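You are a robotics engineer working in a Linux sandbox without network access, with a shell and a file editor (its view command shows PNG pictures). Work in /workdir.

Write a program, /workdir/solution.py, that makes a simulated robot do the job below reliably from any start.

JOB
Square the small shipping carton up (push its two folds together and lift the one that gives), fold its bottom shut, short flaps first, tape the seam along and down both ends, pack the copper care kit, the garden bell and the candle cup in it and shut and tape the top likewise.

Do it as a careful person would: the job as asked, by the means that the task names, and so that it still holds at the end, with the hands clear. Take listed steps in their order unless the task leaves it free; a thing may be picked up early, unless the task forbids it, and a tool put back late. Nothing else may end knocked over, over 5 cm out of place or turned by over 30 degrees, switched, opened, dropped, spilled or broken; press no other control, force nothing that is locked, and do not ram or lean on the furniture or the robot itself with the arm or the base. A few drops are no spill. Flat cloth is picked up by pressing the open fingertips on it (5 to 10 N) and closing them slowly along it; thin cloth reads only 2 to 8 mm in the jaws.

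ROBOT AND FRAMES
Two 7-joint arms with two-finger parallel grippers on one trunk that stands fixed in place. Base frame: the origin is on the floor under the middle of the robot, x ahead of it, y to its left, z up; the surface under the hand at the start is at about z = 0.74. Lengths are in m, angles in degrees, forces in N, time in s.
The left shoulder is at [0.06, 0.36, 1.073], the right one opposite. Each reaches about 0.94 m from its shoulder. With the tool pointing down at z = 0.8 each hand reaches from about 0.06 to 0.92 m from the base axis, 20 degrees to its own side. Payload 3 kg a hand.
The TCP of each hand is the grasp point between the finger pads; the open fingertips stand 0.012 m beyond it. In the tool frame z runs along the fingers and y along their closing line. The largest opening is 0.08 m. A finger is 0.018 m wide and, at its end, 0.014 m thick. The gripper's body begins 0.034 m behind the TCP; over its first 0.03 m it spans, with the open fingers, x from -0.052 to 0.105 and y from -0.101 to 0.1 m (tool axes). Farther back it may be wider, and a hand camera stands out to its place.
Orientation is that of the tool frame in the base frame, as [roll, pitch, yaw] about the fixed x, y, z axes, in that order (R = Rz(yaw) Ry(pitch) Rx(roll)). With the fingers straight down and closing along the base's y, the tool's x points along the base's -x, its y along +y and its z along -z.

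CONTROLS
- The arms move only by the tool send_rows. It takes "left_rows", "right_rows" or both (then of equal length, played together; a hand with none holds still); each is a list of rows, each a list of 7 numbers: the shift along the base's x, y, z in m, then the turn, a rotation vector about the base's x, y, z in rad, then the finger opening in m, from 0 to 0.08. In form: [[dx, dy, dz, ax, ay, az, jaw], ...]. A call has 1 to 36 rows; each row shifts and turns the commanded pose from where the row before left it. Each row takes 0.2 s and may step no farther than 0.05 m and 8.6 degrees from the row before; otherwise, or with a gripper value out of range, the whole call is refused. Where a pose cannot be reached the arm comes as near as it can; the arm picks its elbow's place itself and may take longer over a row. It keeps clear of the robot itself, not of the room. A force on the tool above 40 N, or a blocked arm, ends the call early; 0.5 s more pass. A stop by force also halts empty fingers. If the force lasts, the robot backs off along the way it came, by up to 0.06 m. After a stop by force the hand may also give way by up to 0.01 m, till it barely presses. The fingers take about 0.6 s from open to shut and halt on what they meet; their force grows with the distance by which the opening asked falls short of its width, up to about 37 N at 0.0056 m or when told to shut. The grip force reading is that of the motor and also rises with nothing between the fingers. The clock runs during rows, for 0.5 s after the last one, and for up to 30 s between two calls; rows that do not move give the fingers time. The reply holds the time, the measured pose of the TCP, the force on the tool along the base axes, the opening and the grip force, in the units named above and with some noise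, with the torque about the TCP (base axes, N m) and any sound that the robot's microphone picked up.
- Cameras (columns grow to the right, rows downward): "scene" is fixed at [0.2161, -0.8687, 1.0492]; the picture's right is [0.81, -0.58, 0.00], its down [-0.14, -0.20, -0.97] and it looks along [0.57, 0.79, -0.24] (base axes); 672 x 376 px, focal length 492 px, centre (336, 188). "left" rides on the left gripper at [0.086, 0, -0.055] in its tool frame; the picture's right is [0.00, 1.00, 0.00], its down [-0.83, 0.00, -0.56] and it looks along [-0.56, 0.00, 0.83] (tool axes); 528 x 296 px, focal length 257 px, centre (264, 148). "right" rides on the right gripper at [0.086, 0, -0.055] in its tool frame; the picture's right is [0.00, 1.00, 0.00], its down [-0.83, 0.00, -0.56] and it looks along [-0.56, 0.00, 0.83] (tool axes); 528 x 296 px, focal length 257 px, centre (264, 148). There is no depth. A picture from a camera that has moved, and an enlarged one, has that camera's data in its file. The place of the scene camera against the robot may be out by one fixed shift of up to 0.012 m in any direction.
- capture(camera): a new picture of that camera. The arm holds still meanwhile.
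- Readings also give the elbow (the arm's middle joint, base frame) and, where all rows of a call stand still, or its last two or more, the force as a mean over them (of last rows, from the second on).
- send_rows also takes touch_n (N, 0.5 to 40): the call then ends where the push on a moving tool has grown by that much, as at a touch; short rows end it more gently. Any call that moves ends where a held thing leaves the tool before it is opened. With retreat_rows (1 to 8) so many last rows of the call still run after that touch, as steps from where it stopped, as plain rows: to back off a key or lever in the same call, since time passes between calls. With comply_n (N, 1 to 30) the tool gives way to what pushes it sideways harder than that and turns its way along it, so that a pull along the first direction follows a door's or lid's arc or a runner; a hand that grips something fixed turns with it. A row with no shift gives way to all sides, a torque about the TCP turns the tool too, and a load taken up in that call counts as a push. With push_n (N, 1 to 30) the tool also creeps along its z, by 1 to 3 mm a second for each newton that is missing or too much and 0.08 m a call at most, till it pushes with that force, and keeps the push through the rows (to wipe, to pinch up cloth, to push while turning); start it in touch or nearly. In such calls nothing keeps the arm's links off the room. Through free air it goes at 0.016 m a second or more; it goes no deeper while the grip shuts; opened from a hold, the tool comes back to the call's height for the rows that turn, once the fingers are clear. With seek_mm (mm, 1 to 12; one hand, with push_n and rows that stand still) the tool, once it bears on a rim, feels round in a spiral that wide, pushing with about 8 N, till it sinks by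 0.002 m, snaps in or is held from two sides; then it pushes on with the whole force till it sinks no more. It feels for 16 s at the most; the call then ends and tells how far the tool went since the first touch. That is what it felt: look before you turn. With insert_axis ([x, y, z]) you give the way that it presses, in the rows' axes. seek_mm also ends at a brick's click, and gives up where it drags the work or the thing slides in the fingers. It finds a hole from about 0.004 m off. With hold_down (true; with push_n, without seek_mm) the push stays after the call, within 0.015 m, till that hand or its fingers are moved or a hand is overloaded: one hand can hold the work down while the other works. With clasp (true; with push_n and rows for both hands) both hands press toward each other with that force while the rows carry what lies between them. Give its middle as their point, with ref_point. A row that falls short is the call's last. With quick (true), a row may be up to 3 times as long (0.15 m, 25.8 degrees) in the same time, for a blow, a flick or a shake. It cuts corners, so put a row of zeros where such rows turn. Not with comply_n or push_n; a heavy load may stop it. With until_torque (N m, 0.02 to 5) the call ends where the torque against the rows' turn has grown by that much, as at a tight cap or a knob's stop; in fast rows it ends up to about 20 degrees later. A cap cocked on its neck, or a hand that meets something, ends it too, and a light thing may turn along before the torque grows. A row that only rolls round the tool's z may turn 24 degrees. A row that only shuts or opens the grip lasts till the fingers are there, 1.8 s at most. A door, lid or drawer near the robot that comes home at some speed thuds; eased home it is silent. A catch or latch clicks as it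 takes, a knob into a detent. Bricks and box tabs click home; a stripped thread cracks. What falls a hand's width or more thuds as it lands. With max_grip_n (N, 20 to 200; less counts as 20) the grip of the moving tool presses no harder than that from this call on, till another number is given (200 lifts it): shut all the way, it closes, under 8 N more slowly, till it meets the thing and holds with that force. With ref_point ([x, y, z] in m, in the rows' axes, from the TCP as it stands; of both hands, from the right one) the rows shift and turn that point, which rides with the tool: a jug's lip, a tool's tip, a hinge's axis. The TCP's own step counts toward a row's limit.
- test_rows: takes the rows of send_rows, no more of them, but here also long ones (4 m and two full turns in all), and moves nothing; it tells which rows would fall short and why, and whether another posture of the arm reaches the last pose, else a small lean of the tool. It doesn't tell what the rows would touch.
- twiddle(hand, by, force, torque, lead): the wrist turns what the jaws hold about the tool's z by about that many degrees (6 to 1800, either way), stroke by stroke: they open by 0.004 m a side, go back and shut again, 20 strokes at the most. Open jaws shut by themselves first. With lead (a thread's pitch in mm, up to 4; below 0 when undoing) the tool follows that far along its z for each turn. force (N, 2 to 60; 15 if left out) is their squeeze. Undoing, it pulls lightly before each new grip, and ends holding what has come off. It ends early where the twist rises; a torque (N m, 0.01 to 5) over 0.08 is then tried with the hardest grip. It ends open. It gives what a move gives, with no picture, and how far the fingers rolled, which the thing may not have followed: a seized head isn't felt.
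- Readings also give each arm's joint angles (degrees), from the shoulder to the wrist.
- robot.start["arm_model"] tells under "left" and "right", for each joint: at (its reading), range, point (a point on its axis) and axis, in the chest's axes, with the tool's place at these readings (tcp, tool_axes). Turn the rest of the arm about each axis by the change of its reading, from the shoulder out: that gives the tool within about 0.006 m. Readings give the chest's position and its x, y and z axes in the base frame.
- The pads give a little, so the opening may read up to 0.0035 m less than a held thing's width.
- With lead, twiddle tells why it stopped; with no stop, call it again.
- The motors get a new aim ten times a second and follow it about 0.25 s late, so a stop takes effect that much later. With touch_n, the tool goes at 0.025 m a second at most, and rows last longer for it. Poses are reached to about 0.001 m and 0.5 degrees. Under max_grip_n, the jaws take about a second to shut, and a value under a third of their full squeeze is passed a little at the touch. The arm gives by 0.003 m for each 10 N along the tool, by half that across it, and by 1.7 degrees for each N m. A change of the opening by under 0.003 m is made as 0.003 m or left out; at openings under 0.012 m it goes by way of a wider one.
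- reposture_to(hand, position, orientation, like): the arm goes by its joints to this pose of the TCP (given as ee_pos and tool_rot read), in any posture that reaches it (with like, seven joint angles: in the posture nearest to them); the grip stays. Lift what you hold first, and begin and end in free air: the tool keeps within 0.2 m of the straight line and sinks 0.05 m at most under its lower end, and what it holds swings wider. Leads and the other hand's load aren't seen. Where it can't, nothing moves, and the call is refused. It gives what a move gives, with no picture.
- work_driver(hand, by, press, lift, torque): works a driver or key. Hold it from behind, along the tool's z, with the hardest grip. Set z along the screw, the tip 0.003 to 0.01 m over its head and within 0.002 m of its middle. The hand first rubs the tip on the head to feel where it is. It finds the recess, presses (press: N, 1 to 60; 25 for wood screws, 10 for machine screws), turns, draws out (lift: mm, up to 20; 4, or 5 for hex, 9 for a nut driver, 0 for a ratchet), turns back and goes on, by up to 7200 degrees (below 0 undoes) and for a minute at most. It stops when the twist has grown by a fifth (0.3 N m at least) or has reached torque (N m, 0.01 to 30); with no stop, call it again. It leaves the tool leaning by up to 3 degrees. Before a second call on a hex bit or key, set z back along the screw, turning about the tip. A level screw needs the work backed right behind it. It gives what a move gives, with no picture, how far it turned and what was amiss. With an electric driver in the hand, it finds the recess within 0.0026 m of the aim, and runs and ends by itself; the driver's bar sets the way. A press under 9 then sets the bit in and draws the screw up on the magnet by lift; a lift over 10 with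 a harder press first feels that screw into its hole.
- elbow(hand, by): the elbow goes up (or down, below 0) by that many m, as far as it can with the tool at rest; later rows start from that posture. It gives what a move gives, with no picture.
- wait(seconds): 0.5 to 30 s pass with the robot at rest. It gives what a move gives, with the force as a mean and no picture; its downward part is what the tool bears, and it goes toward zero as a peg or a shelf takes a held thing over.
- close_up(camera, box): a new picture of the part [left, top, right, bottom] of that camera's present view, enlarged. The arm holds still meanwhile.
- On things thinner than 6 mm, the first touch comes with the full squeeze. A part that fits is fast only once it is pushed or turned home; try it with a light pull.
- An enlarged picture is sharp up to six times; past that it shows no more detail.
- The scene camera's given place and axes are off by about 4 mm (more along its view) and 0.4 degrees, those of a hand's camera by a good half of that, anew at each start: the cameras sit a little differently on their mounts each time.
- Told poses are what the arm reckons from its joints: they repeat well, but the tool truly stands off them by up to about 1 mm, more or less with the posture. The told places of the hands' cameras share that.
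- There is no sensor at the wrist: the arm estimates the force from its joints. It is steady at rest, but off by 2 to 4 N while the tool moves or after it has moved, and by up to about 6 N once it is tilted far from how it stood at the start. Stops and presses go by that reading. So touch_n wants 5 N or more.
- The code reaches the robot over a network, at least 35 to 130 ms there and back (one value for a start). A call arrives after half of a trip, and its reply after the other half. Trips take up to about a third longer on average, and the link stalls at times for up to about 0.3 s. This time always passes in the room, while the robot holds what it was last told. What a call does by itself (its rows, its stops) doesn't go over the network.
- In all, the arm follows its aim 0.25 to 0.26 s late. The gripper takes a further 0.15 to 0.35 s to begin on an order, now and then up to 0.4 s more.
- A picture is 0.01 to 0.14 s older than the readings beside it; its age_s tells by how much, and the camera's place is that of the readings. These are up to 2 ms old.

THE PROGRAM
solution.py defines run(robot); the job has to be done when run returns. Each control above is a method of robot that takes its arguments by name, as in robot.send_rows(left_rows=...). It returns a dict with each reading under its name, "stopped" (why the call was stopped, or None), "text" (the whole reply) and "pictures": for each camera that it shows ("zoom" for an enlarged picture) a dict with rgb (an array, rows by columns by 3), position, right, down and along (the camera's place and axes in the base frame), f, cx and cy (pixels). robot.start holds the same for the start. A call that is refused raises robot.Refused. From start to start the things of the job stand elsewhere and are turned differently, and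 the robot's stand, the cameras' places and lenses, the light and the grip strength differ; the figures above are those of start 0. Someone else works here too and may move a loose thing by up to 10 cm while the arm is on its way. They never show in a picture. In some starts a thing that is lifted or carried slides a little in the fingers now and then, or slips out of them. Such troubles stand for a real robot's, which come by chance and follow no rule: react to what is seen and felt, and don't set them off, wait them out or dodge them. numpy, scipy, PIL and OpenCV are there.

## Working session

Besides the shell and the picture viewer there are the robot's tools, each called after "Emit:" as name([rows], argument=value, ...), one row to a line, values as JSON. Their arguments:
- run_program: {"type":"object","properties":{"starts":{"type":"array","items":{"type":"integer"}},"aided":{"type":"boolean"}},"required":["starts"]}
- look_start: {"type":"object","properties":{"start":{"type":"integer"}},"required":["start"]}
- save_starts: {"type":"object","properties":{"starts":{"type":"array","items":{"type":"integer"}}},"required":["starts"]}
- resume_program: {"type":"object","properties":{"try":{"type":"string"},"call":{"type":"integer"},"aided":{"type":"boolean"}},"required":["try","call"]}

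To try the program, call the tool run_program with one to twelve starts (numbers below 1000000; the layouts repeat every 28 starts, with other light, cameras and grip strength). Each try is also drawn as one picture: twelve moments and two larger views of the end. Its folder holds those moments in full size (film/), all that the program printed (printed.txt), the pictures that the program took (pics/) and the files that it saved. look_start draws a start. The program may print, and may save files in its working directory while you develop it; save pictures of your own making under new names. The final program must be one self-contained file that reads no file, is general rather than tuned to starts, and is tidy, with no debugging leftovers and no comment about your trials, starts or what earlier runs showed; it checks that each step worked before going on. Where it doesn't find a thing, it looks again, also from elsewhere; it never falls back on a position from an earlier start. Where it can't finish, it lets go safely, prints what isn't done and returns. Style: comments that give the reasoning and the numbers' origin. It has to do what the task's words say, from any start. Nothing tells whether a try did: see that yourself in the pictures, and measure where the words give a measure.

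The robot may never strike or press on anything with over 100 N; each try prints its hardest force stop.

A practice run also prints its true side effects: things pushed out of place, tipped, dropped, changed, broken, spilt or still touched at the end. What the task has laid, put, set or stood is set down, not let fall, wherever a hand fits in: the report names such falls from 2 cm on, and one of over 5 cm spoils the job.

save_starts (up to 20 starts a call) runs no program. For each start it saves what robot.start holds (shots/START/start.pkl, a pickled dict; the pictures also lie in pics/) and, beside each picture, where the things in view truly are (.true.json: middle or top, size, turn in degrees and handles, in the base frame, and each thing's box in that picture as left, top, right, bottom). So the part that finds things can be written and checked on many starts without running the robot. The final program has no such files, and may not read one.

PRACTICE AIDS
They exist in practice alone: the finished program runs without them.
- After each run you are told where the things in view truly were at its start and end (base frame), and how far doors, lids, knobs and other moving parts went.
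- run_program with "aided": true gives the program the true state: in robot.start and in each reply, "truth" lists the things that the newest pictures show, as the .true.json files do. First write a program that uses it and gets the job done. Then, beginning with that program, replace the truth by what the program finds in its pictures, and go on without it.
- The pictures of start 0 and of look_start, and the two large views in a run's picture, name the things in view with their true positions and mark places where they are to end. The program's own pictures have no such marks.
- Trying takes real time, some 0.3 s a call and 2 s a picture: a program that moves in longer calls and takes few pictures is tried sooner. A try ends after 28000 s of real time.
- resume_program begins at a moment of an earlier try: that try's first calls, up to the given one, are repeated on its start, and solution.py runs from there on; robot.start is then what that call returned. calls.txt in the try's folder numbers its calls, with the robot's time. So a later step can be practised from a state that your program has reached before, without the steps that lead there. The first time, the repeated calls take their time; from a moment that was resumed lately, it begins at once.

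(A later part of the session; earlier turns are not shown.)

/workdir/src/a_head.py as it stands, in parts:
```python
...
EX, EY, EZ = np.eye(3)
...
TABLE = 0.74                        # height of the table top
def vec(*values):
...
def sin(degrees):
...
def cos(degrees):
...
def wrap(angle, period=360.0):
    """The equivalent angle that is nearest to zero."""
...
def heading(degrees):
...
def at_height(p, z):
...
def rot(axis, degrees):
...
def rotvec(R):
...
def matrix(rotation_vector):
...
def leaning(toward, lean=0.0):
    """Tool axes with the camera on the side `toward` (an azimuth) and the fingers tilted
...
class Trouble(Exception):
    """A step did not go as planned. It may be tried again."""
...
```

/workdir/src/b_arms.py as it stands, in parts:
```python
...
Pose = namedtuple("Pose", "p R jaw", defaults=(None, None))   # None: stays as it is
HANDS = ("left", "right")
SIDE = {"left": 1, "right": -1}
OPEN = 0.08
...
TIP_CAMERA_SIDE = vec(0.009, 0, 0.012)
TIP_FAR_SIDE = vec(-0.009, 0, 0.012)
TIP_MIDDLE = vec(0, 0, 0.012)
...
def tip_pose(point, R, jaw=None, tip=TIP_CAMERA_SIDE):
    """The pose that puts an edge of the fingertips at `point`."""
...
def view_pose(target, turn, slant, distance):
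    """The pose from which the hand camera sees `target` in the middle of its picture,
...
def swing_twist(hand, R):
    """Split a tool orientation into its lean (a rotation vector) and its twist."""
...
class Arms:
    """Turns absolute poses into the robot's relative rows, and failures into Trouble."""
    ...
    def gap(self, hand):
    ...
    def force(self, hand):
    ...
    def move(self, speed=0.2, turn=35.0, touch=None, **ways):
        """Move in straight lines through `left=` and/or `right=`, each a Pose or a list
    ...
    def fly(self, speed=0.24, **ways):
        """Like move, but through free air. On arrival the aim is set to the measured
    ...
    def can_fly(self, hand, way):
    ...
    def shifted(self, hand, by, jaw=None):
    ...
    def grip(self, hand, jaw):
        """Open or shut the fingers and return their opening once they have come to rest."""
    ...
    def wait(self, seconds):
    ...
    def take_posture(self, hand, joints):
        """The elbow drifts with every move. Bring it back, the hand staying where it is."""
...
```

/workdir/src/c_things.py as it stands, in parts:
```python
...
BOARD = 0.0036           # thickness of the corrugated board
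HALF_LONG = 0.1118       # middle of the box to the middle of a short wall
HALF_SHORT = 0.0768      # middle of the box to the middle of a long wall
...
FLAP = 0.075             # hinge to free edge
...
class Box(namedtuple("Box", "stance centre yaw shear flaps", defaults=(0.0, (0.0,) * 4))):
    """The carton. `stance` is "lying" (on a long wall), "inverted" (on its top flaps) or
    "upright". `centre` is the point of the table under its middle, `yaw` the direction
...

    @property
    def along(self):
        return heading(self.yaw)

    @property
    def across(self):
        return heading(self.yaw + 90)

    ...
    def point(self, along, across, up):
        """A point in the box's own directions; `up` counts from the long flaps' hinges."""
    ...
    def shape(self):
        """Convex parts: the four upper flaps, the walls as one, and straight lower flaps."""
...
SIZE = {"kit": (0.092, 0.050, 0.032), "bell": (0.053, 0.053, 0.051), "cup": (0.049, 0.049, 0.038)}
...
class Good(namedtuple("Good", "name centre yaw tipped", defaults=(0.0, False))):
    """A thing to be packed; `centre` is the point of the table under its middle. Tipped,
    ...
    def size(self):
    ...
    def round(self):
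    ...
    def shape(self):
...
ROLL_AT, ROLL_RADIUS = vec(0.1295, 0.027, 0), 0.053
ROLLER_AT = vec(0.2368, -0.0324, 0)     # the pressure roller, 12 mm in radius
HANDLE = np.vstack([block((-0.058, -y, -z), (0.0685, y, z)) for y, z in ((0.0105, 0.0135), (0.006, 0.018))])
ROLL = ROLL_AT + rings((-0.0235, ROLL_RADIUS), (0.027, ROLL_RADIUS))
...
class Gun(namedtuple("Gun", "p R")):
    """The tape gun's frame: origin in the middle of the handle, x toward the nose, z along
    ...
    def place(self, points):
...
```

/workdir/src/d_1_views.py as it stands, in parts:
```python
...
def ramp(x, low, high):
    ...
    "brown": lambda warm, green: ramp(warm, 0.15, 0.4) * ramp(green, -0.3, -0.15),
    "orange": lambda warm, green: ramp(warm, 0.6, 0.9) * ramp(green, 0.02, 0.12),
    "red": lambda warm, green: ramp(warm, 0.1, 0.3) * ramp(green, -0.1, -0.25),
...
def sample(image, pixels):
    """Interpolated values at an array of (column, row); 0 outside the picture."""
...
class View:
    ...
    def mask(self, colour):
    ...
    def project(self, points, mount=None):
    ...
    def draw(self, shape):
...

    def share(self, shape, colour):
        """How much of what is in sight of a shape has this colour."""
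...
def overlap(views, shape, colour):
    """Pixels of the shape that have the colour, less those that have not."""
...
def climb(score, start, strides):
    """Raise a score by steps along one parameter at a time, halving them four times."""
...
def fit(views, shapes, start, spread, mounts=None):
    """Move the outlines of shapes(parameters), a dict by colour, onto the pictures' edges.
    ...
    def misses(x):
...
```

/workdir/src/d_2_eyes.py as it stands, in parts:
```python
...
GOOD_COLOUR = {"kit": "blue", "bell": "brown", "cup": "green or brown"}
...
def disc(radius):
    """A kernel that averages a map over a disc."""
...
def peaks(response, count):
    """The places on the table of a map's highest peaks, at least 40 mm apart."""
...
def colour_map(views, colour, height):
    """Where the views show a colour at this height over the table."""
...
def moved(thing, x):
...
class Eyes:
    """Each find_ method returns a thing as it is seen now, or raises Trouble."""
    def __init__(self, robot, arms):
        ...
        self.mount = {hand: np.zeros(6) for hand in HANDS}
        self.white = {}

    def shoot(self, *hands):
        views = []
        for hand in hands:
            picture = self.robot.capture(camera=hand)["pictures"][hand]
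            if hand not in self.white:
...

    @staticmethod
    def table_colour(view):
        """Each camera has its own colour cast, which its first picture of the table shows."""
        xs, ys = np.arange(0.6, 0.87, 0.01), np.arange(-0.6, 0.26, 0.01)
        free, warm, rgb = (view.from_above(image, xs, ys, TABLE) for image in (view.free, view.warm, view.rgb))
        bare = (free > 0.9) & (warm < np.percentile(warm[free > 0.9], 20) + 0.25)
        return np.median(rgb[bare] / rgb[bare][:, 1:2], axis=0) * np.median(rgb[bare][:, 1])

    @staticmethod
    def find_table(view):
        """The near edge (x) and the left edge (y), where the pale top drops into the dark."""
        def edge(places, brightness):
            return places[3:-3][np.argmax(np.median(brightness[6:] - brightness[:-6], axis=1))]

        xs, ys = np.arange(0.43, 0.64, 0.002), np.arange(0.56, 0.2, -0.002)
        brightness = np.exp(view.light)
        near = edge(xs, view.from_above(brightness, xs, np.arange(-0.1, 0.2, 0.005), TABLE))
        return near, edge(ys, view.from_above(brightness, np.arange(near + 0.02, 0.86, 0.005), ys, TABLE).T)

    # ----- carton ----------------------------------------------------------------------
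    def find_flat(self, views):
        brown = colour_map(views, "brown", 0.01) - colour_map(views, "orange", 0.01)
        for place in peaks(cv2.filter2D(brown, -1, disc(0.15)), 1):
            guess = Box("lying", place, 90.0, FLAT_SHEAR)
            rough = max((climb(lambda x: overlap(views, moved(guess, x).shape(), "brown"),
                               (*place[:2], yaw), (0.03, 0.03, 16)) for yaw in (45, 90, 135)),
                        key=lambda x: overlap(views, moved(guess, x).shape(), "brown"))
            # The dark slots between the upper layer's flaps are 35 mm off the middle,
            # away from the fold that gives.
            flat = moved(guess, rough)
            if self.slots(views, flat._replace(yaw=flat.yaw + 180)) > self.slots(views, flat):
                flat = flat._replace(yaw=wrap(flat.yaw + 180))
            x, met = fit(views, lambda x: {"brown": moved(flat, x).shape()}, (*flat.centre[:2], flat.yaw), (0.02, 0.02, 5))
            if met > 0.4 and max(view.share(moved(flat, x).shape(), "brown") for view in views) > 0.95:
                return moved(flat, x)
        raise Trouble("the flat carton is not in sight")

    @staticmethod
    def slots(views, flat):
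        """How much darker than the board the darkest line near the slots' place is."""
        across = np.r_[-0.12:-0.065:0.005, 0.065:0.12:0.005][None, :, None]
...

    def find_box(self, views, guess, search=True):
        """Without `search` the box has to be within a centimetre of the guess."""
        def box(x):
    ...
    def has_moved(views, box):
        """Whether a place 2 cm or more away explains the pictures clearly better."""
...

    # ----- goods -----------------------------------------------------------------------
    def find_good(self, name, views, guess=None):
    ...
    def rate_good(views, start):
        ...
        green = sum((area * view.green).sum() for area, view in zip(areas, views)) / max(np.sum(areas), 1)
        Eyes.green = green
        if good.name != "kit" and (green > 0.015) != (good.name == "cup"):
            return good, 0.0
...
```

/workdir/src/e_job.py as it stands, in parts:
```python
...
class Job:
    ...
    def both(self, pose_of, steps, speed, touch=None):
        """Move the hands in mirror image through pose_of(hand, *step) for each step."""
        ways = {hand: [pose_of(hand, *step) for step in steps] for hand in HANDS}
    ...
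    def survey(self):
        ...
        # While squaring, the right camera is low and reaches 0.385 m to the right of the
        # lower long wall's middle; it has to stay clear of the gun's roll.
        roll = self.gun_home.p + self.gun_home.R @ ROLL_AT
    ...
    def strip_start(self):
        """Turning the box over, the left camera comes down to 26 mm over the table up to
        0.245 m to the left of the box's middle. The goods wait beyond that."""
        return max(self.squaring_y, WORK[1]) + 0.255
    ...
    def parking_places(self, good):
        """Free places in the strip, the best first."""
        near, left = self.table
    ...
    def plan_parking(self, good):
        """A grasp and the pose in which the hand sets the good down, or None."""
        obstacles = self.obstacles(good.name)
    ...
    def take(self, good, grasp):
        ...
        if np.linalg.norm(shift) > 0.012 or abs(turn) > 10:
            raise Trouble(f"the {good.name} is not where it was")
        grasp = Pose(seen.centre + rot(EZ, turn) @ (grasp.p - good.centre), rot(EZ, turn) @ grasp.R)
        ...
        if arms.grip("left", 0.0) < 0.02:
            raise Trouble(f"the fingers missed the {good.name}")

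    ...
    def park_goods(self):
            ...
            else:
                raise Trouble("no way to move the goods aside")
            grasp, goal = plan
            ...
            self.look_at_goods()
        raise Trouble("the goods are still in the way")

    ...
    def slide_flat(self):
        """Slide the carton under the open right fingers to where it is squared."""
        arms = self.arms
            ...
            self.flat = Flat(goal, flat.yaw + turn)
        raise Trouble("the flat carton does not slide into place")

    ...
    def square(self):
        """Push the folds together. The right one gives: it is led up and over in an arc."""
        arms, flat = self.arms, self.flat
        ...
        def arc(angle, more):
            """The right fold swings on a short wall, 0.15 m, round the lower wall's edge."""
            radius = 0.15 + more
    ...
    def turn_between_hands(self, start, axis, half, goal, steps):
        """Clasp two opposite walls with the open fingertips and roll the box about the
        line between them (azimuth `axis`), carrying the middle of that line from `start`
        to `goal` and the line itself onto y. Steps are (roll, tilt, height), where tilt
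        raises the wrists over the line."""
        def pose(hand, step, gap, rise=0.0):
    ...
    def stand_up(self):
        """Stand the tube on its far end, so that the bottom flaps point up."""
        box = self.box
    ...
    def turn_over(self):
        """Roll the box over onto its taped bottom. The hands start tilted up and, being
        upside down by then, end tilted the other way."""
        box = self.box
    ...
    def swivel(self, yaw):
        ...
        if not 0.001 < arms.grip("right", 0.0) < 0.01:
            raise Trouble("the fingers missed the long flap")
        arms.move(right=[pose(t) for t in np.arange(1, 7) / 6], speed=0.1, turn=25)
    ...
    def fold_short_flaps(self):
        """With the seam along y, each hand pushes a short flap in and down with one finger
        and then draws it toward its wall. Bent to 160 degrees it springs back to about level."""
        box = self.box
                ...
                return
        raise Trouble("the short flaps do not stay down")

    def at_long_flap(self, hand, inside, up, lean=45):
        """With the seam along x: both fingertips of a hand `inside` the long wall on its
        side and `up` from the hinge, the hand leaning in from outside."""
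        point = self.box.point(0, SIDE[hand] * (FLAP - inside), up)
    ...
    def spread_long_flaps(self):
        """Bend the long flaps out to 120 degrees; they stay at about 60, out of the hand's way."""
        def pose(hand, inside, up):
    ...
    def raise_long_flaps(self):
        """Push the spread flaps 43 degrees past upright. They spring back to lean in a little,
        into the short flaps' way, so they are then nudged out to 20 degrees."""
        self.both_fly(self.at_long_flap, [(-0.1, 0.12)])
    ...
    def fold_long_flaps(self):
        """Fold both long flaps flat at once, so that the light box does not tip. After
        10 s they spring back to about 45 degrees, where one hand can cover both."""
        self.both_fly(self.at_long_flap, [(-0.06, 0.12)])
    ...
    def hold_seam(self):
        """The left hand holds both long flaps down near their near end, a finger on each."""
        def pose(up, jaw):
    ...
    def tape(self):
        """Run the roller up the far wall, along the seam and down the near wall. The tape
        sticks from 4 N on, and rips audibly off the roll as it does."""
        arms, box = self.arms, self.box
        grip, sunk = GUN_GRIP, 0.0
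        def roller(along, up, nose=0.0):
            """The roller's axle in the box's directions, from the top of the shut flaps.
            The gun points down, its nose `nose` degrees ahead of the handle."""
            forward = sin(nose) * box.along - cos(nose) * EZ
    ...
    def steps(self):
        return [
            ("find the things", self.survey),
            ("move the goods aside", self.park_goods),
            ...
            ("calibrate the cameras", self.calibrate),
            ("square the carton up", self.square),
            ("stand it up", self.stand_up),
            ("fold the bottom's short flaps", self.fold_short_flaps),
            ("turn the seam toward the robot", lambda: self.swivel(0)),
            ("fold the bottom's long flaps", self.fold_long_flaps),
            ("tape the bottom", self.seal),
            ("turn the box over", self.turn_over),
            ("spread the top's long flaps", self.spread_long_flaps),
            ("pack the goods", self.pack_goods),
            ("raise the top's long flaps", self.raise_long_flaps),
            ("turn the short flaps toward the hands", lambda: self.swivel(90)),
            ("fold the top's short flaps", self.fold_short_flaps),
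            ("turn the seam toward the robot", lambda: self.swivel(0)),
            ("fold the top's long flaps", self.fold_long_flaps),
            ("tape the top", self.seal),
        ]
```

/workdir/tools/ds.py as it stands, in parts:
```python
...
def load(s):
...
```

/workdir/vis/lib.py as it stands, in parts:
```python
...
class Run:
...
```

```bash
cd /workdir && grep -h "grip H" runs/067_start22/log.txt runs/066*/log.txt; cat > vis/t10.py <<'E'
exec(open('/workdir/vis/lib.py').read())
FRONT=np.maximum(HANDLE,(-0.024,-1,-1))
ims=[]
for run,src in (('067_start22',None),('066','051')):
    r=calibrated(run,src)
    for n,s in r.S.items():
        if s['cam']=='right' and s['poses']['right'][2]<0.03:
            v=r.view(n); p,R,_=s['poses']['right']; G=R@GUN_GRIP.R.T
            def gun(x):
                Q=G@matrix(np.radians(x[3:])); return Gun(p+G@x[:3]-Q@GUN_GRIP.p,Q)
            def shapes(x):
                g=gun(x); return {'red':[g.place(FRONT)],'red or orange':[g.place(FRONT),g.place(ROLL)]}
            x,q=fit([v],shapes,np.zeros(6),(0.005,0.002,0.005,2,5,2))
            for _ in range(2): x,q=fit([v],shapes,x,(0.005,0.002,0.005,2,5,2))
            print(n,s['who'],fm(x[:3]*1000),fm(x[3:],2),round(q,2),'roller',fm((gun(x).place(ROLLER_AT)-gun(np.zeros(6)).place(ROLLER_AT))@G*1000))
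            if len(ims)<6: ims.append(overlay(v,shapes(x),1))
sheet(ims,cols=3)
E
python3 vis/t10.py
```

```text
   grip H [-0.  -0.1  0.2] C [94.1 17.1  0.7]
   grip H [ 1.1  0.2 -0.8] C [95.3 17.5 -0.2]
   grip H [0.9 0.4 1.1] C [93.9 17.3  0.7]
   grip H [2.1 0.  0.9] C [95.5 16.9  0.6]
   grip H [ 0.1 -0.6  1.1] C [93.2 17.1 -0.1]
   grip H [2.3 0.3 1.1] C [95.6 16.3  1.2]
   grip H [-0.9  0.4  0.5] C [93.2 17.  -0.9]
   grip H [ 2.1 -0.  -0.5] C [96.4 16.9  0.1]
143 take_gun:788 (0.2 1.5 -0.3) (0.20 -0.41 0.32) 0.83 roller (0.3 2.4 0.8)
146 tape:824 (-2.5 1.1 -1.0) (3.33 -0.26 0.16) 0.75 roller (-2.4 1.6 -2.1)
167 put_gun_back:793 (-2.4 1.3 -2.2) (5.69 0.23 -0.03) 0.83 roller (-2.5 1.4 -6.1)
325 take_gun:788 (-0.0 1.1 0.8) (0.12 -0.23 0.05) 0.82 roller (-0.0 1.3 1.4)
328 tape:824 (-0.7 0.6 -0.5) (0.58 -0.02 0.03) 0.66 roller (-0.7 0.7 -0.7)
350 put_gun_back:793 (-1.1 1.4 -0.4) (4.10 0.10 0.15) 0.79 roller (-1.0 2.0 -3.0)
129 take_gun:788 (-0.1 0.5 0.8) (0.25 -0.16 -0.03) 0.93 roller (-0.1 0.4 1.1)
132 tape:824 (-0.9 1.0 -0.3) (1.52 0.42 0.27) 0.56 roller (-0.8 1.9 -2.5)
153 put_gun_back:793 (0.3 0.9 -0.7) (3.08 -0.02 -0.31) 0.76 roller (0.1 0.0 -2.4)
309 take_gun:788 (-0.7 0.5 -0.2) (0.29 -0.17 -0.15) 0.96 roller (-0.8 0.1 0.1)
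312 tape:824 (-0.1 0.7 -1.7) (0.82 0.93 0.12) 0.65 roller (-0.1 1.1 -5.0)
333 put_gun_back:793 (1.2 1.2 -0.8) (1.57 -1.02 0.05) 0.73 roller (1.2 1.3 1.4)
```

View /workdir/v/a.png

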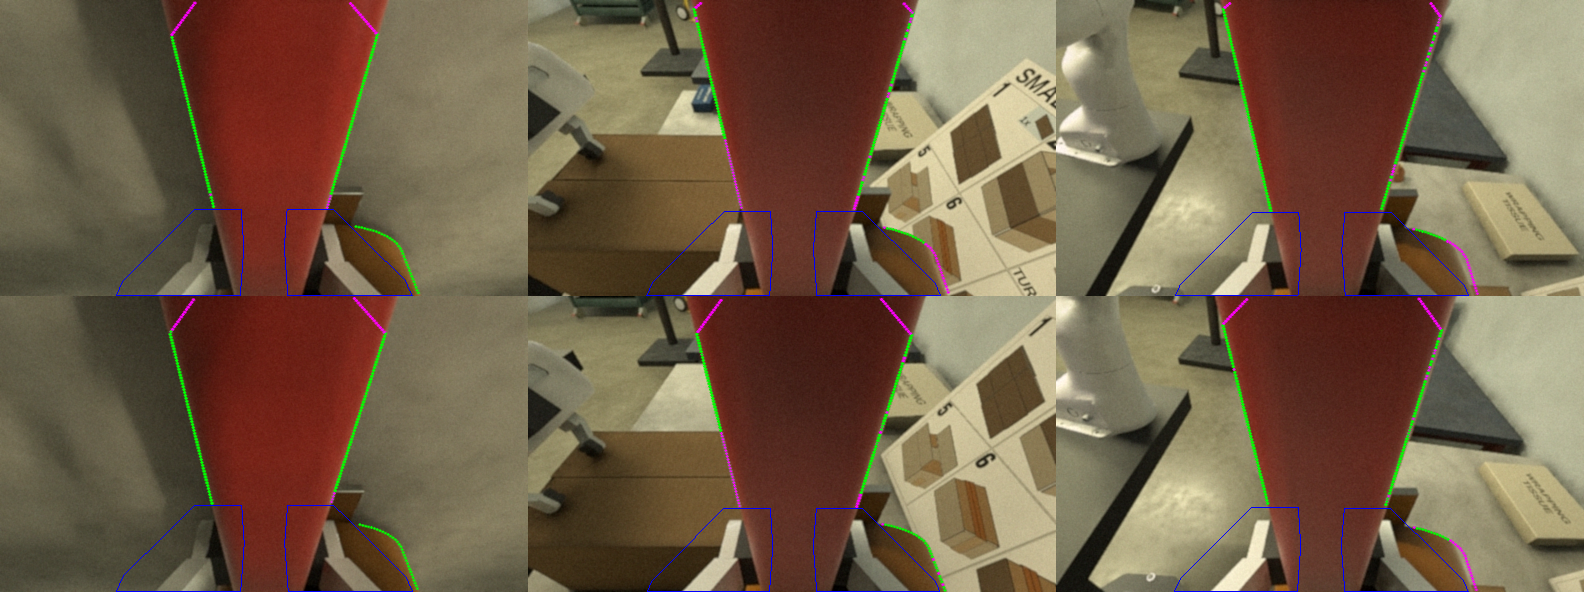

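```bash
cd /workdir && python3 - <<'E'
exec(open('/workdir/vis/lib.py').read())
R={}
for k in range(28):
    for f in glob.glob(f'shots/{k}/pics/*.true.json'):
        t=json.load(open(f)); 
        for n,x in tdict(t if isinstance(t,list) else t['things']).items():
            if 'size' in x and not n.startswith('c '): R.setdefault(n,{})[k]=(x['centre'],x['size'],x['yaw'])
for n,v in R.items():
    c=np.array([x[0] for x in v.values()]); print(n,len(v),c.min(0),c.max(0),list(v.values())[0][1],min(x[2] for x in v.values()),max(x[2] for x in v.values()))
COLOURS['copper']=lambda w,g: ramp(w,0.4,0.6)*ramp(g,0.05,0.0)
for run,src,ns in (('067_start22',None,(200,213,229,244)),('066','051',(186,199,214,229))):
    r=calibrated(run,src)
    for n in ns:
        if n not in r.S: print([m for m in r.S if abs(m-n)<4]); continue
        v=r.view(n); b=Box('upright',vec(0.68,-0.1,TABLE),0.0); A=v.draw([np.array([b.point(x,y,0) for x in (-0.105,0.105) for y in (-0.07,0.07)])])*v.free
        print(n,int(A.sum()),*[(c,int((A*(cv2.blur(v.mask(c)*(v.light>-2.2),(3,3))>0.7)).sum())) for c in ('blue','green','copper')])
E
grep -h "heard" runs/067_start22/log.txt | sed 's/.*tape:\([0-9]*\).*g[0-9.]*\/[0-9]* q([^)]*)/\1/; s/^\([0-9]*\) \[[0-9]*\] roll.*q([^)]*)/\1/' | cut -c1-200 | head -14
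```

```text
c 27 [ 0.648 -0.269  0.742] [ 0.76  -0.042  0.742] [0.22, 0.111, 0.004] -113.0 -64.0
copper care kit 28 [ 0.596 -0.058  0.756] [0.888 0.345 0.756] [0.092, 0.05, 0.032] -173.0 173.0
garden bell 28 [ 0.592 -0.053  0.765] [0.892 0.328 0.765] [0.053, 0.053, 0.051] -163.0 176.0
candle cup 28 [ 0.55  -0.079  0.759] [0.895 0.282 0.759] [0.049, 0.048, 0.038] -168.0 167.0
red tape gun 10 [ 0.699 -0.682  0.769] [ 0.774 -0.458  0.769] [0.307, 0.125, 0.058] -7.0 19.0
carton leaflet 2 [ 0.997 -0.15   0.873] [ 1.029 -0.102  0.873] [0.42, 0.193, 0.265] -90.0 -78.0
200 9847 ('blue', 0) ('green', 0) ('copper', 0)
213 27097 ('blue', 2819) ('green', 0) ('copper', 4)
229 26908 ('blue', 1171) ('green', 0) ('copper', 798)
244 40143 ('blue', 18) ('green', 255) ('copper', 1707)
186 9894 ('blue', 0) ('green', 0) ('copper', 0)
199 27830 ('blue', 2889) ('green', 0) ('copper', 0)
214 27628 ('blue', 1243) ('green', 0) ('copper', 820)
229 41522 ('blue', 0) ('green', 257) ('copper', 1758)
828 heard: rip
829 heard: rip
831 heard: rip
839 heard: rip, rip, rip
846 heard: rip, rip, rip
849 heard: rip
850 heard: rip
852 heard: snap
828 heard: rip
829 heard: rip
831 heard: rip
839 heard: rip, rip
846 heard: rip, rip, rip, rip
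849 heard: rip
```

```bash
cd /workdir && cp -r src src_truth && python3 - <<'E'
s=open('src/d_1_views.py').read()
s=s.replace('''    "orange": lambda''','''    "copper": lambda warm, green: ramp(warm, 0.4, 0.6) * ramp(green, 0.05, 0.0),
    "orange": lambda''')
s=s.replace('''    def share(self, shape, colour):''','''    def ignore(self, shape):
        self.free *= 1 - self.draw(shape)

    def share(self, shape, colour):''')
open('src/d_1_views.py','w').write(s)

s=open('src/d_2_eyes.py').read()
a=s.index('    # ----- goods'); b=s.index('    @staticmethod\n    def rate_good')
s=s[:a]+'''    @staticmethod
    def is_taped(view, box):
        """Whether there is tape on both sides of the seam, end to end, and down the near wall."""
        def covered(places):
            pixels = view.project(np.array([[box.point(*place) for place in places]]))
            return np.mean(sample(view.mask("orange"), pixels) > 0.5) > 0.85

        return all(covered([(along, across, BOARD) for along in np.arange(-0.105, 0.106, 0.005)]) and
                   covered([(-HALF_LONG - BOARD / 2, across, up) for up in np.arange(-0.03, -0.007, 0.002)])
                   for across in (-0.008, 0.008))

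    # ----- goods -----------------------------------------------------------------------
    @staticmethod
    def is_in_box(name, view, box):
        """From above, each good shows a few hundred pixels of its colour in the opening."""
        colour = {"kit": "blue", "bell": "copper", "cup": "green"}[name]
        opening = view.draw([np.array([box.point(x, y, 0) for x in (-0.105, 0.105) for y in (-0.07, 0.07)])])
        lit = cv2.blur(view.mask(colour) * (view.light > -2.2), (3, 3)) > 0.7
        return (opening * view.free * lit).sum() > 60

    def find_good(self, name, views, box):
        """On the table, beside the carton. It is only taken to lie tipped over if it does
        not fit standing."""
        for view in views:
            view.ignore(box.shape())
        chart = colour_map(views, GOOD_COLOUR[name], 0.02)
        places = peaks(1.6 * cv2.filter2D(chart, -1, disc(0.024)) - 2 * cv2.filter2D(chart, -1, disc(0.06)), 4)
        best, top = None, 0.5
        for tipped, yaws in ((False, (0, 60, 120) if name == "kit" else (0,)), (True, range(0, 360, 60))):
            needed = top + 0.2 * tipped
            for start in [Good(name, place, yaw, tipped) for place in places for yaw in yaws]:
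                good, rating = self.rate_good(views, start)
                if rating > max(top, needed):
                    best, top = good, rating
            if top > 0.75:
                break
        self.met = top
        if best is None:
            raise Trouble(f"the {name} is not in sight")
        return best

'''+s[b:]
s=s.replace('''        Eyes.green = green
''','')
s+='''
    def gun_in_hand(self, grip):
        """The gun in the right tool's frame, from the handle and the bit of the roll that
        the camera sees. Between the jaws it can only slide along x and z and turn about y."""
        view, = self.shoot("right")
        tool = self.arms.pose("right")
        in_sight = np.maximum(HANDLE, (-0.024, -1, -1))       # the rest is behind the camera

        def gun(x):
            R = grip.R.T @ rot(EY, x[2])
            return Gun(grip.R.T @ vec(x[0], 0, x[1]) - R @ grip.p, R)

        def shapes(x):
            handle, roll = (tool.p + gun(x).place(part) @ tool.R.T for part in (in_sight, ROLL))
            return {"red": [handle], "red or orange": [handle, roll]}

        x = climb(lambda x: overlap([view], shapes(x)["red"], "red"), (0, 0, 0), (0, 0.004, 4))
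        for _ in range(2):
            x, met = fit([view], shapes, x, (0.005, 0.005, 5))
        self.met, self.x = met, x
        if met < 0.3:
            raise Trouble("the gun is not in the fingers")
        return gun(x)
'''
open('src/d_2_eyes.py','w').write(s)
E
cat > vis/t10.py <<'E'
exec(open('/workdir/vis/lib.py').read())
E=Eyes(None,None); ims=[]
class A: pass
for run,src in (('067_start22',None),('066','051')):
    r=calibrated(run,src)
    for n,s in r.S.items():
        if s['cam']=='right' and s['poses']['right'][2]<0.03:
            E.shoot=lambda h:[r.view(n)]; E.arms=A(); E.arms.pose=lambda h:Pose(*s['poses']['right'])
            g=E.gun_in_hand(GUN_GRIP)
            print(n,s['who'],fm(E.x*(1000,1000,1)),round(E.met,2),'roller',fm((GUN_GRIP.R@g.place(ROLLER_AT)+GUN_GRIP.p-ROLLER_AT)*1000))
E
python3 vis/t10.py
```

```text
143 take_gun:788 (-2.5 -2.8 -0.8) 0.49 roller (-2.5 0.0 -0.5)
146 tape:824 (-1.2 -0.3 -0.4) 0.44 roller (-1.2 0.0 1.0)Traceback (most recent call last):
  File "/workdir/vis/t10.py", line 9, in <module>
    g=E.gun_in_hand(GUN_GRIP)
  File "<string>", line 849, in gun_in_hand
Trouble: the gun is not in the fingers
```

```bash
cd /workdir && python3 - <<'E'
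s=open('src/d_2_eyes.py').read()
a=s.index('    def gun_in_hand')
s=s[:a]+'''    def find_slide(self, grip):
        """How the gun sits off the given grip: (x, z, turn about y) in its own frame, the
        ways in which it can slide between the jaws. The right camera sees its handle from
        30 mm away and a bit of the roll."""
        view, = self.shoot("right")
        tool = self.arms.pose("right")
        in_sight = np.maximum(HANDLE, (-0.024, -1, -1))       # the rest is behind the camera

        def shapes(x):
            # From so near, the rest of the mount's error shows; x[3:] takes it up.
            R = tool.R @ grip.R.T
            turned = R @ rot(EZ, x[4]) @ rot(EY, x[2])
            gun = Gun(tool.p + R @ vec(x[0], x[3], x[1]) - turned @ grip.p, turned)
            return {"red": [gun.place(in_sight)], "red or orange": [gun.place(in_sight), gun.place(ROLL)]}

        x = climb(lambda x: overlap([view], shapes(x)["red"], "red"), np.zeros(5), (0, 0.004, 4, 0.002, 0))
        for _ in range(3):
            x, met = fit([view], shapes, x, (0.005, 0.005, 5, 0.002, 2))
        self.met = met
        if met < 0.3:
            raise Trouble("the gun is not in the fingers")
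        return x[:3]
'''
open('src/d_2_eyes.py','w').write(s)
s=open('vis/t10.py').read()
a=s.index("            g=E.gun")
s=s[:a]+"            x=E.find_slide(GUN_GRIP); print(n,s['who'],fm(x*(1000,1000,1)),round(E.met,2),'roller z',round((x[1]-0.175*np.radians(x[2]))*1000,1))\n"
open('vis/t10.py','w').write(s)
E
python3 vis/t10.py
```

```text
143 take_gun:788 (-0.4 -0.1 -0.6) 0.88 roller z 1.7
146 tape:824 (-2.0 -0.2 -0.9) 0.74 roller z 2.5
167 put_gun_back:793 (0.1 -1.0 -0.7) 0.71 roller z 1.2
325 take_gun:788 (0.2 0.8 -0.2) 0.8 roller z 1.5
328 tape:824 (-1.6 0.0 -0.4) 0.7 roller z 1.1
350 put_gun_back:793 (-0.6 0.7 -0.8) 0.69 roller z 3.1
129 take_gun:788 (0.0 0.9 -0.2) 0.92 roller z 1.5
132 tape:824 (0.3 -0.2 0.3) 0.49 roller z -1.1
153 put_gun_back:793 (0.9 0.2 -0.7) 0.71 roller z 2.2
309 take_gun:788 (-0.5 -0.2 -0.2) 0.94 roller z 0.4
312 tape:824 (-0.0 -1.4 0.7) 0.68 roller z -3.4
333 put_gun_back:793 (1.1 -0.3 -1.4) 0.75 roller z 4.0
```

```bash
cd /workdir && cat > src/e_1_plan.py <<'E'


# ---------------------------------------------------------------------------------------
# Places, and the planning of grasps
# ---------------------------------------------------------------------------------------
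# The box stands here: within both arms' reach, with room to turn it over in front of the
# leaflet, and where the right wrist can follow the tape gun down both of its ends.
WORK = vec(0.68, -0.10, TABLE)
# The hands rest where their cameras see the box from the front left and the front right.
REST = {hand: view_pose(WORK + 0.12 * EZ, -50 * SIDE[hand], 39, 0.5) for hand in HANDS}
REST_JOINTS = {"left": (8, -5, 22, 106, 3, 74, -21), "right": (2, -17, 6, 118, 5, 75, -43)}
# Views of each hand's half of the table. The later ones are for what the first one misses.
LOOKOUTS = {
    "left": [view_pose(vec(x, y, TABLE), turn, slant, 0.57) for x, y, turn, slant in
             ((0.75, 0.12, 0, 22), (0.82, 0.26, 0, 30), (0.80, -0.02, -25, 30), (0.62, 0.12, -40, 15))],
    "right": [view_pose(vec(x, y, TABLE), turn, slant, 0.55) for x, y, turn, slant in
              ((0.79, -0.48, 0, 27), (0.82, -0.64, -15, 32), (0.80, -0.30, 15, 30), (0.62, -0.48, 30, 15))]}
OVER_ALL = 1.06     # a TCP this high clears the highest flap, 0.26 m over the table

# The gun is held by the very front of its handle: what the roller presses with is limited
# by the leverage that prises the jaws open. The camera is over the handle's rear, which
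# keeps the last joint in its range from one end wall to the other. In the gun's frame:
GUN_GRIP = Pose(vec(0.062, 0, 0), leaning(180, -10))

# How the goods are held for packing and where they go. All three are stacked in the 70 mm
# strip that the top's short flaps do not sweep: the kit across the bottom, the bell and
# the cup on it. The hand only fits into the box with its bar along the seam and its camera
# over a long wall, and the leans lift the camera over that wall.
# ahead, up: the TCP from the good's foot; across, height: the TCP in the box.
Packing = namedtuple("Packing", "ahead up lean box_lean across height")
PACKING = {"kit": Packing(0.028, 0.030, 18, 30, -0.030, 0.052),
           "bell": Packing(0.0, 0.024, 28, 28, -0.033, 0.061),
           "cup": Packing(0.0, 0.038, 6, 6, 0.022, 0.075)}
PARK_X = {"kit": 0.60, "cup": 0.69, "bell": 0.78}   # the tallest farthest from the left wrist

Obstacle = namedtuple("Obstacle", "centre yaw size round")


def block_points(low, high):
    axes = [np.linspace(a, b, 2 + int((b - a) / 0.015)) for a, b in zip(low, high)]
    return np.stack(np.meshgrid(*axes), -1).reshape(-1, 3)


# The open hand in its tool frame: fingers, bar, motor and camera.
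HAND_POINTS = np.vstack([
    block_points((-0.009, 0.036, -0.034), (0.009, 0.054, 0.012)),
    block_points((-0.009, -0.054, -0.034), (0.009, -0.036, 0.012)),
    block_points((-0.024, -0.101, -0.064), (0.024, 0.101, -0.034)),
    block_points((-0.052, -0.03, -0.1), (-0.03, 0.03, -0.06)),
    block_points((0.074, -0.02, -0.086), (0.113, 0.02, -0.047))])


def distance_to(points, thing):
    """How far points are beside or above a thing on the table (negative: inside it)."""
    local = (points - thing.centre) @ rot(EZ, thing.yaw)
    if thing.round:
        beside = np.hypot(local[:, 0], local[:, 1]) - thing.size[0] / 2
    else:
        beside = (np.abs(local[:, :2]) - vec(*thing.size[:2]) / 2).max(axis=1)
    return np.maximum(beside, local[:, 2] - thing.size[2])


def clearance(pose, obstacles):
    """The least distance between the open hand and the obstacles or, for all but the
    fingers, the table. The leaflet leans back from x = 0.91, or from behind the good."""
    points = HAND_POINTS @ pose.R.T + pose.p
    body = points[HAND_POINTS[:, 2] < -0.033]
    behind = max(0.91, pose.p[0] + 0.06) + 0.3 * (body[:, 2] - TABLE) - body[:, 0]
    return min([body[:, 2].min() - TABLE, behind.min()] + [distance_to(points, o).min() for o in obstacles])


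def stretch(pose):
    """Distance from the left shoulder to the wrist, which the arm limits to 0.715 m. The
    wrist is 0.207 m behind the TCP and 0.088 m off the tool's axis (from the arm model)."""
    to_shoulder = vec(0.06, 0.36, 1.073) - (pose.p - 0.207 * pose.R[:, 2])
    axial = to_shoulder @ pose.R[:, 2]
    return np.hypot(axial, np.linalg.norm(to_shoulder - axial * pose.R[:, 2]) - 0.088)


def strain(pose):
    """0 where the left arm reaches a pose with ease, 1 near its limits."""
    twist = swing_twist("left", pose.R)[1]
    return max(0.0, (stretch(pose) - 0.64) / 0.055, (twist - 75) / 25, (-190 - twist) / 30)


def footprint(thing):
    corners = np.array([(x, y, 0) for x in (-0.5, 0, 0.5) for y in (-0.5, 0, 0.5)]) * thing.size
    return corners @ rot(EZ, thing.yaw).T + thing.centre


def grasps(good, ahead, up, leans, obstacles):
    """Ways to take a good with the left hand, the best first, as (pose, toward, lean)."""
    rated = []
    for toward in np.arange(-180, 180, 15) if good.round else (good.yaw, good.yaw + 180):
        for lean in leans:
            pose = Pose(good.centre + ahead * heading(toward) + up * EZ, leaning(toward, lean), OPEN)
            room = clearance(pose, obstacles)
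            load = max(strain(pose), strain(pose._replace(p=pose.p + 0.1 * EZ)))
            if room > 0.003 and load < 1.3:
                cost = load + max(0.0, 0.02 - room) / 0.01 + abs(lean) / 100
                rated.append((cost + abs(wrap(toward + 90)) / 1000, pose, toward, lean))
    return [entry[1:] for entry in sorted(rated, key=lambda entry: entry[0])]


def packing(good):
    """A cup that lies on its side has to be held lower, by its widest part."""
    how = PACKING[good.name]
    lower = 0.012 if good.tipped and good.name == "cup" else 0.0
    return how._replace(up=how.up - lower, height=how.height - lower)
E
cat > src/e_2_job.py <<'E'


# ---------------------------------------------------------------------------------------
# The job
# ---------------------------------------------------------------------------------------
class Job:
    """Each step raises Trouble if a check fails, and can be begun again after recover()."""

    def __init__(self, robot):
        self.arms = Arms(robot)
        self.eyes = Eyes(robot, self.arms)
        self.table = None       # near edge (x) and left edge (y)
        self.box = self.gun = None      # as last seen; the gun as it lay on the table
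        self.goods = {}         # those that are still on the table
        self.taken_from = {}    # by hand: the pose in which it took what it holds
        self.squaring_y = WORK[1]
        self.calibrated = False

    def steps(self):
        return [
            ("find the things", self.survey),
            ("move the goods aside", self.park_goods),
            ("square the carton up", self.square_up),
            ("stand it up", self.stand_up),
            ("fold the bottom's short flaps", self.fold_short_flaps),
            ("fold the bottom's long flaps", self.fold_long_flaps),
            ("tape the bottom", self.seal),
            ("turn the box over", self.turn_over),
            ("spread the top's long flaps", self.spread_long_flaps),
            ("pack the care kit", lambda: self.pack("kit")),
            ("pack the bell", lambda: self.pack("bell")),
            ("pack the cup", lambda: self.pack("cup")),
            ("raise the top's long flaps", self.raise_long_flaps),
            ("fold the top's short flaps", self.fold_short_flaps),
            ("fold the top's long flaps", self.fold_long_flaps),
            ("tape the top", self.seal),
        ]

    def attempt(self, name, step):
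        """Returns whether the step could be done. If not, the hands are empty and clear."""
        for tries in range(5):
            try:
                if tries and self.box is not None:
                    self.look_at_box()
                step()
                return True
            except Trouble as trouble:
                print(f"Trying to {name}: {trouble}")
                self.recover()
        return False

    def recover(self):
        """Put back what the hands hold and bring them to rest, as far as that goes."""
        actions = [lambda: self.back_off("right"), lambda: self.back_off("left"), self.put_good_back,
                   lambda: self.rest("left"), self.put_gun_back, lambda: self.rest("right")]
        for action in actions:
            for _ in range(2):
                try:
                    action()
                    break
                except Trouble as trouble:
                    print(f"Getting clear: {trouble}")

    def holds(self, hand):
        """The gun's handle, the thinnest thing that is carried, reads 22 mm."""
        if not 0.015 < self.arms.gap(hand) < 0.065:
            self.taken_from.pop(hand, None)
        return hand in self.taken_from

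    def back_off(self, hand):
        arms = self.arms
        p, R, jaw = arms.pose(hand)
        if not self.holds(hand):
            if jaw < 0.045:
                arms.grip(hand, 0.05)
            p = p - 0.025 * at_height(R[:, 2], 0)      # fingers that point at a wall leave it
        arms.move(speed=0.1, **{hand: [Pose(p), Pose(at_height(p, max(p[2], OVER_ALL)))]})

    # ----- helpers ---------------------------------------------------------------------
    def rise_and_fly(self, height=OVER_ALL, **goals):
        """First straight up, then to the goals."""
        starts = {hand: self.arms.aim[hand].p for hand in goals}
        self.arms.fly(**{h: [Pose(at_height(p, max(p[2], height))), goals[h]] for h, p in starts.items()})

    def rest(self, *hands):
        hands = hands or HANDS
        self.rise_and_fly(**{hand: REST[hand]._replace(jaw=None if self.holds(hand) else OPEN) for hand in hands})
        for hand in hands:
            if not self.holds(hand):
                self.arms.take_posture(hand, REST_JOINTS[hand])

    def both(self, pose_of, steps, speed, touch=None):
        """Move the hands in mirror image through pose_of(hand, *step) for each step."""
        ways = {hand: [pose_of(hand, *step) for step in steps] for hand in HANDS}
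        return self.arms.move(speed=speed, turn=25, touch=touch, **ways)

    def approach(self, pose_of, steps):
        """Fly both hands to the box, and make sure that it is still there."""
        self.arms.fly(**{hand: [pose_of(hand, *step) for step in steps] for hand in HANDS})
        self.confirm_box()

    # ----- looking ---------------------------------------------------------------------
    def confirm_box(self):
        if self.eyes.has_moved(self.eyes.shoot(*HANDS), self.box):
            raise Trouble("the carton is not where it was")

    def search(self, find, *hands, height=OVER_ALL):
        """Look from one lookout after the other until find(views) succeeds."""
        for index in range(len(LOOKOUTS["left"])):
            self.rise_and_fly(height, **{hand: LOOKOUTS[hand][index] for hand in hands})
            try:
                return find(self.eyes.shoot(*hands))
            except Trouble as trouble:
                last = trouble
        raise last

    def look_at_box(self, expected=None):
        """From the resting poses, or else from the lookouts. The carton should be as
        expected, but may still be as it was."""
        def find(views):
            if expected is None and self.box.is_flat:
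                return self.eyes.find_flat(views)
            return self.eyes.find_box(views, [self.box] if expected is None else [expected, self.box])

        try:
            self.box = find(self.eyes.shoot(*HANDS))
        except Trouble:
            self.box = self.search(find, *HANDS)
            self.rest()
        return self.box

    def survey(self):
        def find_flat(views):
            self.table = self.table or self.eyes.find_table(views[0])
            return self.eyes.find_flat(views)

        self.box = self.search(find_flat, *HANDS, height=0)
        self.gun = self.search(self.eyes.find_gun, "right")
        self.look_at_goods(SIZE)
        # While squaring, the right camera is low and reaches 0.385 m to the right of the
        # lower long wall's middle; it has to stay clear of the gun's roll.
        self.squaring_y = max(WORK[1] - 0.01, self.gun.place(ROLL_AT)[1] + ROLL_RADIUS + 0.385)

    def look_at_goods(self, names):
        missing = list(names)

        def find(views):
            for name in list(missing):
                try:
                    self.goods[name] = self.eyes.find_good(name, views, self.box)
                    missing.remove(name)
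                except Trouble:
                    pass
            if missing:
                raise Trouble(f"the {missing[0]} is not in sight")

        self.search(find, "left")

    # ----- goods -----------------------------------------------------------------------
    def obstacles(self, name):
        others = [good for good in self.goods.values() if good.name != name]
        if self.box.is_flat:
            return others
        return others + [Obstacle(self.box.centre, self.box.yaw, (0.23, 2 * (HALF_SHORT + FLAP), 0.19), False)]

    def packing_grasp(self, good):
        """The pose in which a good can be taken for packing as it stands, or None."""
        how = packing(good)
        for pose, _, _ in grasps(good, how.ahead, how.up, [how.lean], self.obstacles(good.name)):
            if strain(pose) < 0.9:
                return pose
        return None

    def strip_start(self):
        """Turning the box over, the left camera comes down to 26 mm over the table up to
        0.245 m to the left of the box's middle. The goods wait beyond that."""
        return max(self.squaring_y, WORK[1]) + 0.255

    def is_parked(self, good):
        return footprint(good)[:, 1].min() > self.strip_start() - 0.008 and self.packing_grasp(good) is not None

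    def parking_places(self, good):
        """Free places in the strip, the best first."""
        near, left = self.table
        half = good.size[0] / 2
        first = self.strip_start() + half
        rated = []
        for x in np.arange(near + 0.04, 0.81, 0.015):
            for y in np.arange(first, max(left - half - 0.015, first) + 0.001, 0.015):
                place = good._replace(centre=vec(x, y, TABLE), yaw=-90.0)
                room = min([0.05] + [distance_to(footprint(place), o).min() for o in self.obstacles(good.name)])
                if room > 0.025:
                    cost = abs(x - PARK_X[good.name]) + 0.5 * abs(y - first - 0.02) + 10 * (0.05 - room)
                    rated.append((cost, place))
        return [place for _, place in sorted(rated, key=lambda entry: entry[0])]

    def plan_parking(self, good):
        """A grasp and the pose in which the hand sets the good down, or None."""
        obstacles = self.obstacles(good.name)
        places = self.parking_places(good)[:12]
        for grasp, toward, lean in grasps(good, 0.0, 0.024, (0, 10, 20, 30, 40), obstacles)[:8]:
            turns = (0, -30, 30, -60, 60, -90, 90) if good.round else (wrap(-90 - toward), wrap(90 - toward))
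            for place in places:
                for turn in sorted(turns, key=abs):
                    goal = Pose(at_height(place.centre, grasp.p[2]), leaning(toward + turn, lean))
                    if strain(goal) > 1 or clearance(goal, obstacles) < 0.008:
                        continue
                    way = [Pose(p + dz * EZ, R) for (p, R, _), heights in
                           ((grasp, (0.1, 0, 0.07)), (goal, (0.07, 0, 0.1))) for dz in heights]
                    if self.arms.can_fly("left", way):
                        return grasp, goal
        return None

    def take(self, good, grasp):
        """Close the left hand on a good, after a look from above and one from beside it."""
        arms = self.arms
        arms.fly(left=Pose(grasp.p + 0.1 * EZ, grasp.R, OPEN))
        seen = self.goods[good.name] = self.eyes.find_good(good.name, self.eyes.shoot("left"), self.box)
        turn = 0.0 if good.round else wrap(seen.yaw - good.yaw, 180)
        if np.linalg.norm(seen.centre - good.centre) > 0.02 or abs(turn) > 15:
            raise Trouble(f"the {good.name} is not where it was")
        grasp = Pose(seen.centre + rot(EZ, turn) @ (grasp.p - good.centre), rot(EZ, turn) @ grasp.R)
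        arms.move(left=Pose(grasp.p + 0.05 * EZ, grasp.R), speed=0.1)
        if arms.move(left=grasp, touch=12):
            raise Trouble(f"a finger came down on the {good.name}")
        if self.eyes.shoot("left")[0].share(seen.shape(), GOOD_COLOUR[good.name]) < 0.5:
            raise Trouble(f"the {good.name} is not between the fingers")
        arms.grip("left", 0.0)
        self.taken_from["left"] = grasp
        if not self.holds("left"):
            raise Trouble(f"the fingers missed the {good.name}")

    def set_down(self, goal, jaw=OPEN):
        """Lower the left hand's load. If it has slid in the fingers, it lands early."""
        self.arms.move(left=Pose(goal.p + 0.025 * EZ, goal.R), speed=0.07)
        self.arms.move(left=Pose(goal.p + 0.0005 * EZ), touch=7)
        self.arms.grip("left", jaw)
        self.taken_from.pop("left", None)

    def put_good_back(self):
        if self.holds("left"):
            p, R, _ = self.taken_from["left"]
            self.rise_and_fly(left=Pose(at_height(p, 1.0), R))
            self.set_down(Pose(p, R))

    def park(self, goods):
        """Move one of these goods into the strip: the tallest that the hand can get at."""
        for good in sorted(goods, key=lambda good: -good.size[2]):
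            plan = self.plan_parking(good)
            if plan:
                grasp, goal = plan
                self.take(good, grasp)
                # 0.07 m lifts its foot over the other goods.
                self.arms.move(left=self.arms.shifted("left", 0.07 * EZ), speed=0.08)
                self.arms.fly(left=Pose(goal.p + 0.07 * EZ, goal.R), speed=0.15)
                return self.set_down(goal)
        raise Trouble("there is no way to move the goods aside")

    def park_goods(self):
        for _ in range(7):
            self.look_at_goods(self.goods)
            waiting = [good for good in self.goods.values() if not self.is_parked(good)]
            if not waiting:
                return
            self.park(waiting)
        raise Trouble("the goods are still in the way")

    def pack(self, name):
        arms, box = self.arms, self.box
        try:
            self.look_at_goods([name])
        except Trouble:
            # It may have slipped out over the box.
            arms.fly(left=view_pose(box.point(0, 0, 0), -60, 5, 0.32))
            if not self.eyes.is_in_box(name, *self.eyes.shoot("left"), box):
                raise
            del self.goods[name]
            return
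        if self.packing_grasp(self.goods[name]) is None:
            self.park_goods()
        good = self.goods[name]
        how = packing(good)
        self.take(good, self.packing_grasp(good))
        goal = Pose(box.centre + how.across * box.across + how.height * EZ, leaning(box.yaw - 90, how.box_lean))
        above = Pose(at_height(goal.p, 1.0), goal.R)
        arms.move(left=Pose(at_height(arms.aim["left"].p, 1.0)), speed=0.1)
        arms.fly(left=above, speed=0.15)
        self.confirm_box()
        self.set_down(goal, 0.07)
        arms.move(left=above, speed=0.1)
        if not self.eyes.is_in_box(name, *self.eyes.shoot("left"), box):
            raise Trouble(f"the {name} is not seen in the box")
        del self.goods[name]

    # ----- the flat carton -------------------------------------------------------------
    def slide_flat(self):
        """Slide the carton under the open right fingers to where it is squared."""
        arms = self.arms
        goal = vec(WORK[0], self.squaring_y - 0.075, TABLE)
        for _ in range(6):
            self.rise_and_fly(0.9, right=view_pose(self.box.centre, 0, 22, 0.42))
            flat = self.box = self.eyes.find_flat(self.eyes.shoot("right"))
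            turn = wrap(90 - flat.yaw)
            if np.linalg.norm(goal - flat.centre) < 0.012 and abs(turn) < 4:
                return
            turn = np.clip(turn, -60, 60)

            def pose(t, up):
                p = flat.centre + t * (goal - flat.centre) + up * EZ
                return tip_pose(p, leaning(180 + (t - 0.5) * turn), OPEN, TIP_MIDDLE)

            arms.fly(right=[pose(0, 0.12), pose(0, 0.025)])
            # The carton is 12 mm thick; 5 mm less gives about 12 N.
            arms.move(right=pose(0, 0.007), speed=0.03)
            arms.move(right=pose(1, 0.007), speed=0.08, turn=20)
            arms.move(right=pose(1, 0.1))
            self.box = flat._replace(centre=goal, yaw=flat.yaw + turn)
        raise Trouble("the flat carton does not slide into place")

    def calibrate(self):
        """Three views for each camera, from different sides and distances."""
        views = self.eyes.shoot(*HANDS)
        for hand in HANDS:
            target = self.box.centre + (0.06 * EY if hand == "left" else 0)
            for turn, slant, distance in ((10, 28, 0.30), (-100, 32, 0.36)):
                self.arms.fly(**{hand: view_pose(target, turn * SIDE[hand], slant, distance)})
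                views += self.eyes.shoot(hand)
            self.rest(hand)
        self.box = self.eyes.calibrate(views, self.box)
        self.calibrated = True

    def square_up(self):
        if self.box.is_flat:
            self.slide_flat()
            self.rest()
            if self.calibrated:
                self.look_at_box()
            else:
                self.calibrate()
        if abs(self.box.shear) > 15:
            self.push_folds()
        if abs(self.box.shear) > 15:
            raise Trouble("the carton does not stay square")

    def push_folds(self):
        """Push the folds together. The right one gives: it is led up and over in an arc."""
        arms, box = self.arms, self.box
        opened = 90 + box.shear
        middle = box.centre + 0.075 * cos(opened) * box.along       # of the lower long wall

        def tip(hand, out, up, lean=5, edge=TIP_FAR_SIDE):
            R = leaning(box.yaw if hand == "left" else box.yaw + 180, -lean)
            return tip_pose(middle + SIDE[hand] * out * box.along + up * EZ, R, 0.05, edge)

        def arc(angle, more, rise=0.0):
            """The right fold swings on a short wall, 0.15 m, round the lower wall's edge."""
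            radius, angle = 0.15 + more, max(angle, opened + 0.4)
            return tip("right", 0.11 + radius * cos(angle), BOARD + radius * sin(angle) + rise)

        arms.fly(left=tip("left", 0.125, 0.08), right=arc(0, 0.015, 0.07))
        self.confirm_box()
        # The left fold lies on the table, the right one 8 mm higher. 8 mm of squeeze on
        # each side gives the friction that lifts it.
        arms.move(left=tip("left", 0.119, 0.0019), right=arc(0, 0.009), speed=0.08)
        arms.move(left=tip("left", 0.102, 0.0019), right=arc(0, -0.008), speed=0.02)
        arms.move(left=[tip("left", out, 0.0019) for out in (0.102, 0.102, 0.106, 0.110, 0.114)],
                  right=[arc(*s) for s in ((5.5, -0.008), (10.5, -0.006), (15.5, -0.003), (20.5, -0.001), (30, 0))],
                  speed=0.04)
        self.box = box._replace(centre=middle - 0.05 * box.along, shear=-45.0)     # should it stop here
        # The left short wall comes up too; the left hand leans away from it.
        arms.move(left=tip("left", 0.121, 0.0025, 33, TIP_CAMERA_SIDE), speed=0.03)
        arms.move(right=[arc(*s) for s in ((45, -0.001), (60, -0.002), (75, -0.003), (90, -0.006), (97, -0.01))],
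                  speed=0.08)
        arms.move(left=[tip("left", *s, TIP_CAMERA_SIDE) for s in ((0.15, 0.03, 33), (0.2, 0.12, 33), (0.27, 0.27, 20))],
                  speed=0.1)
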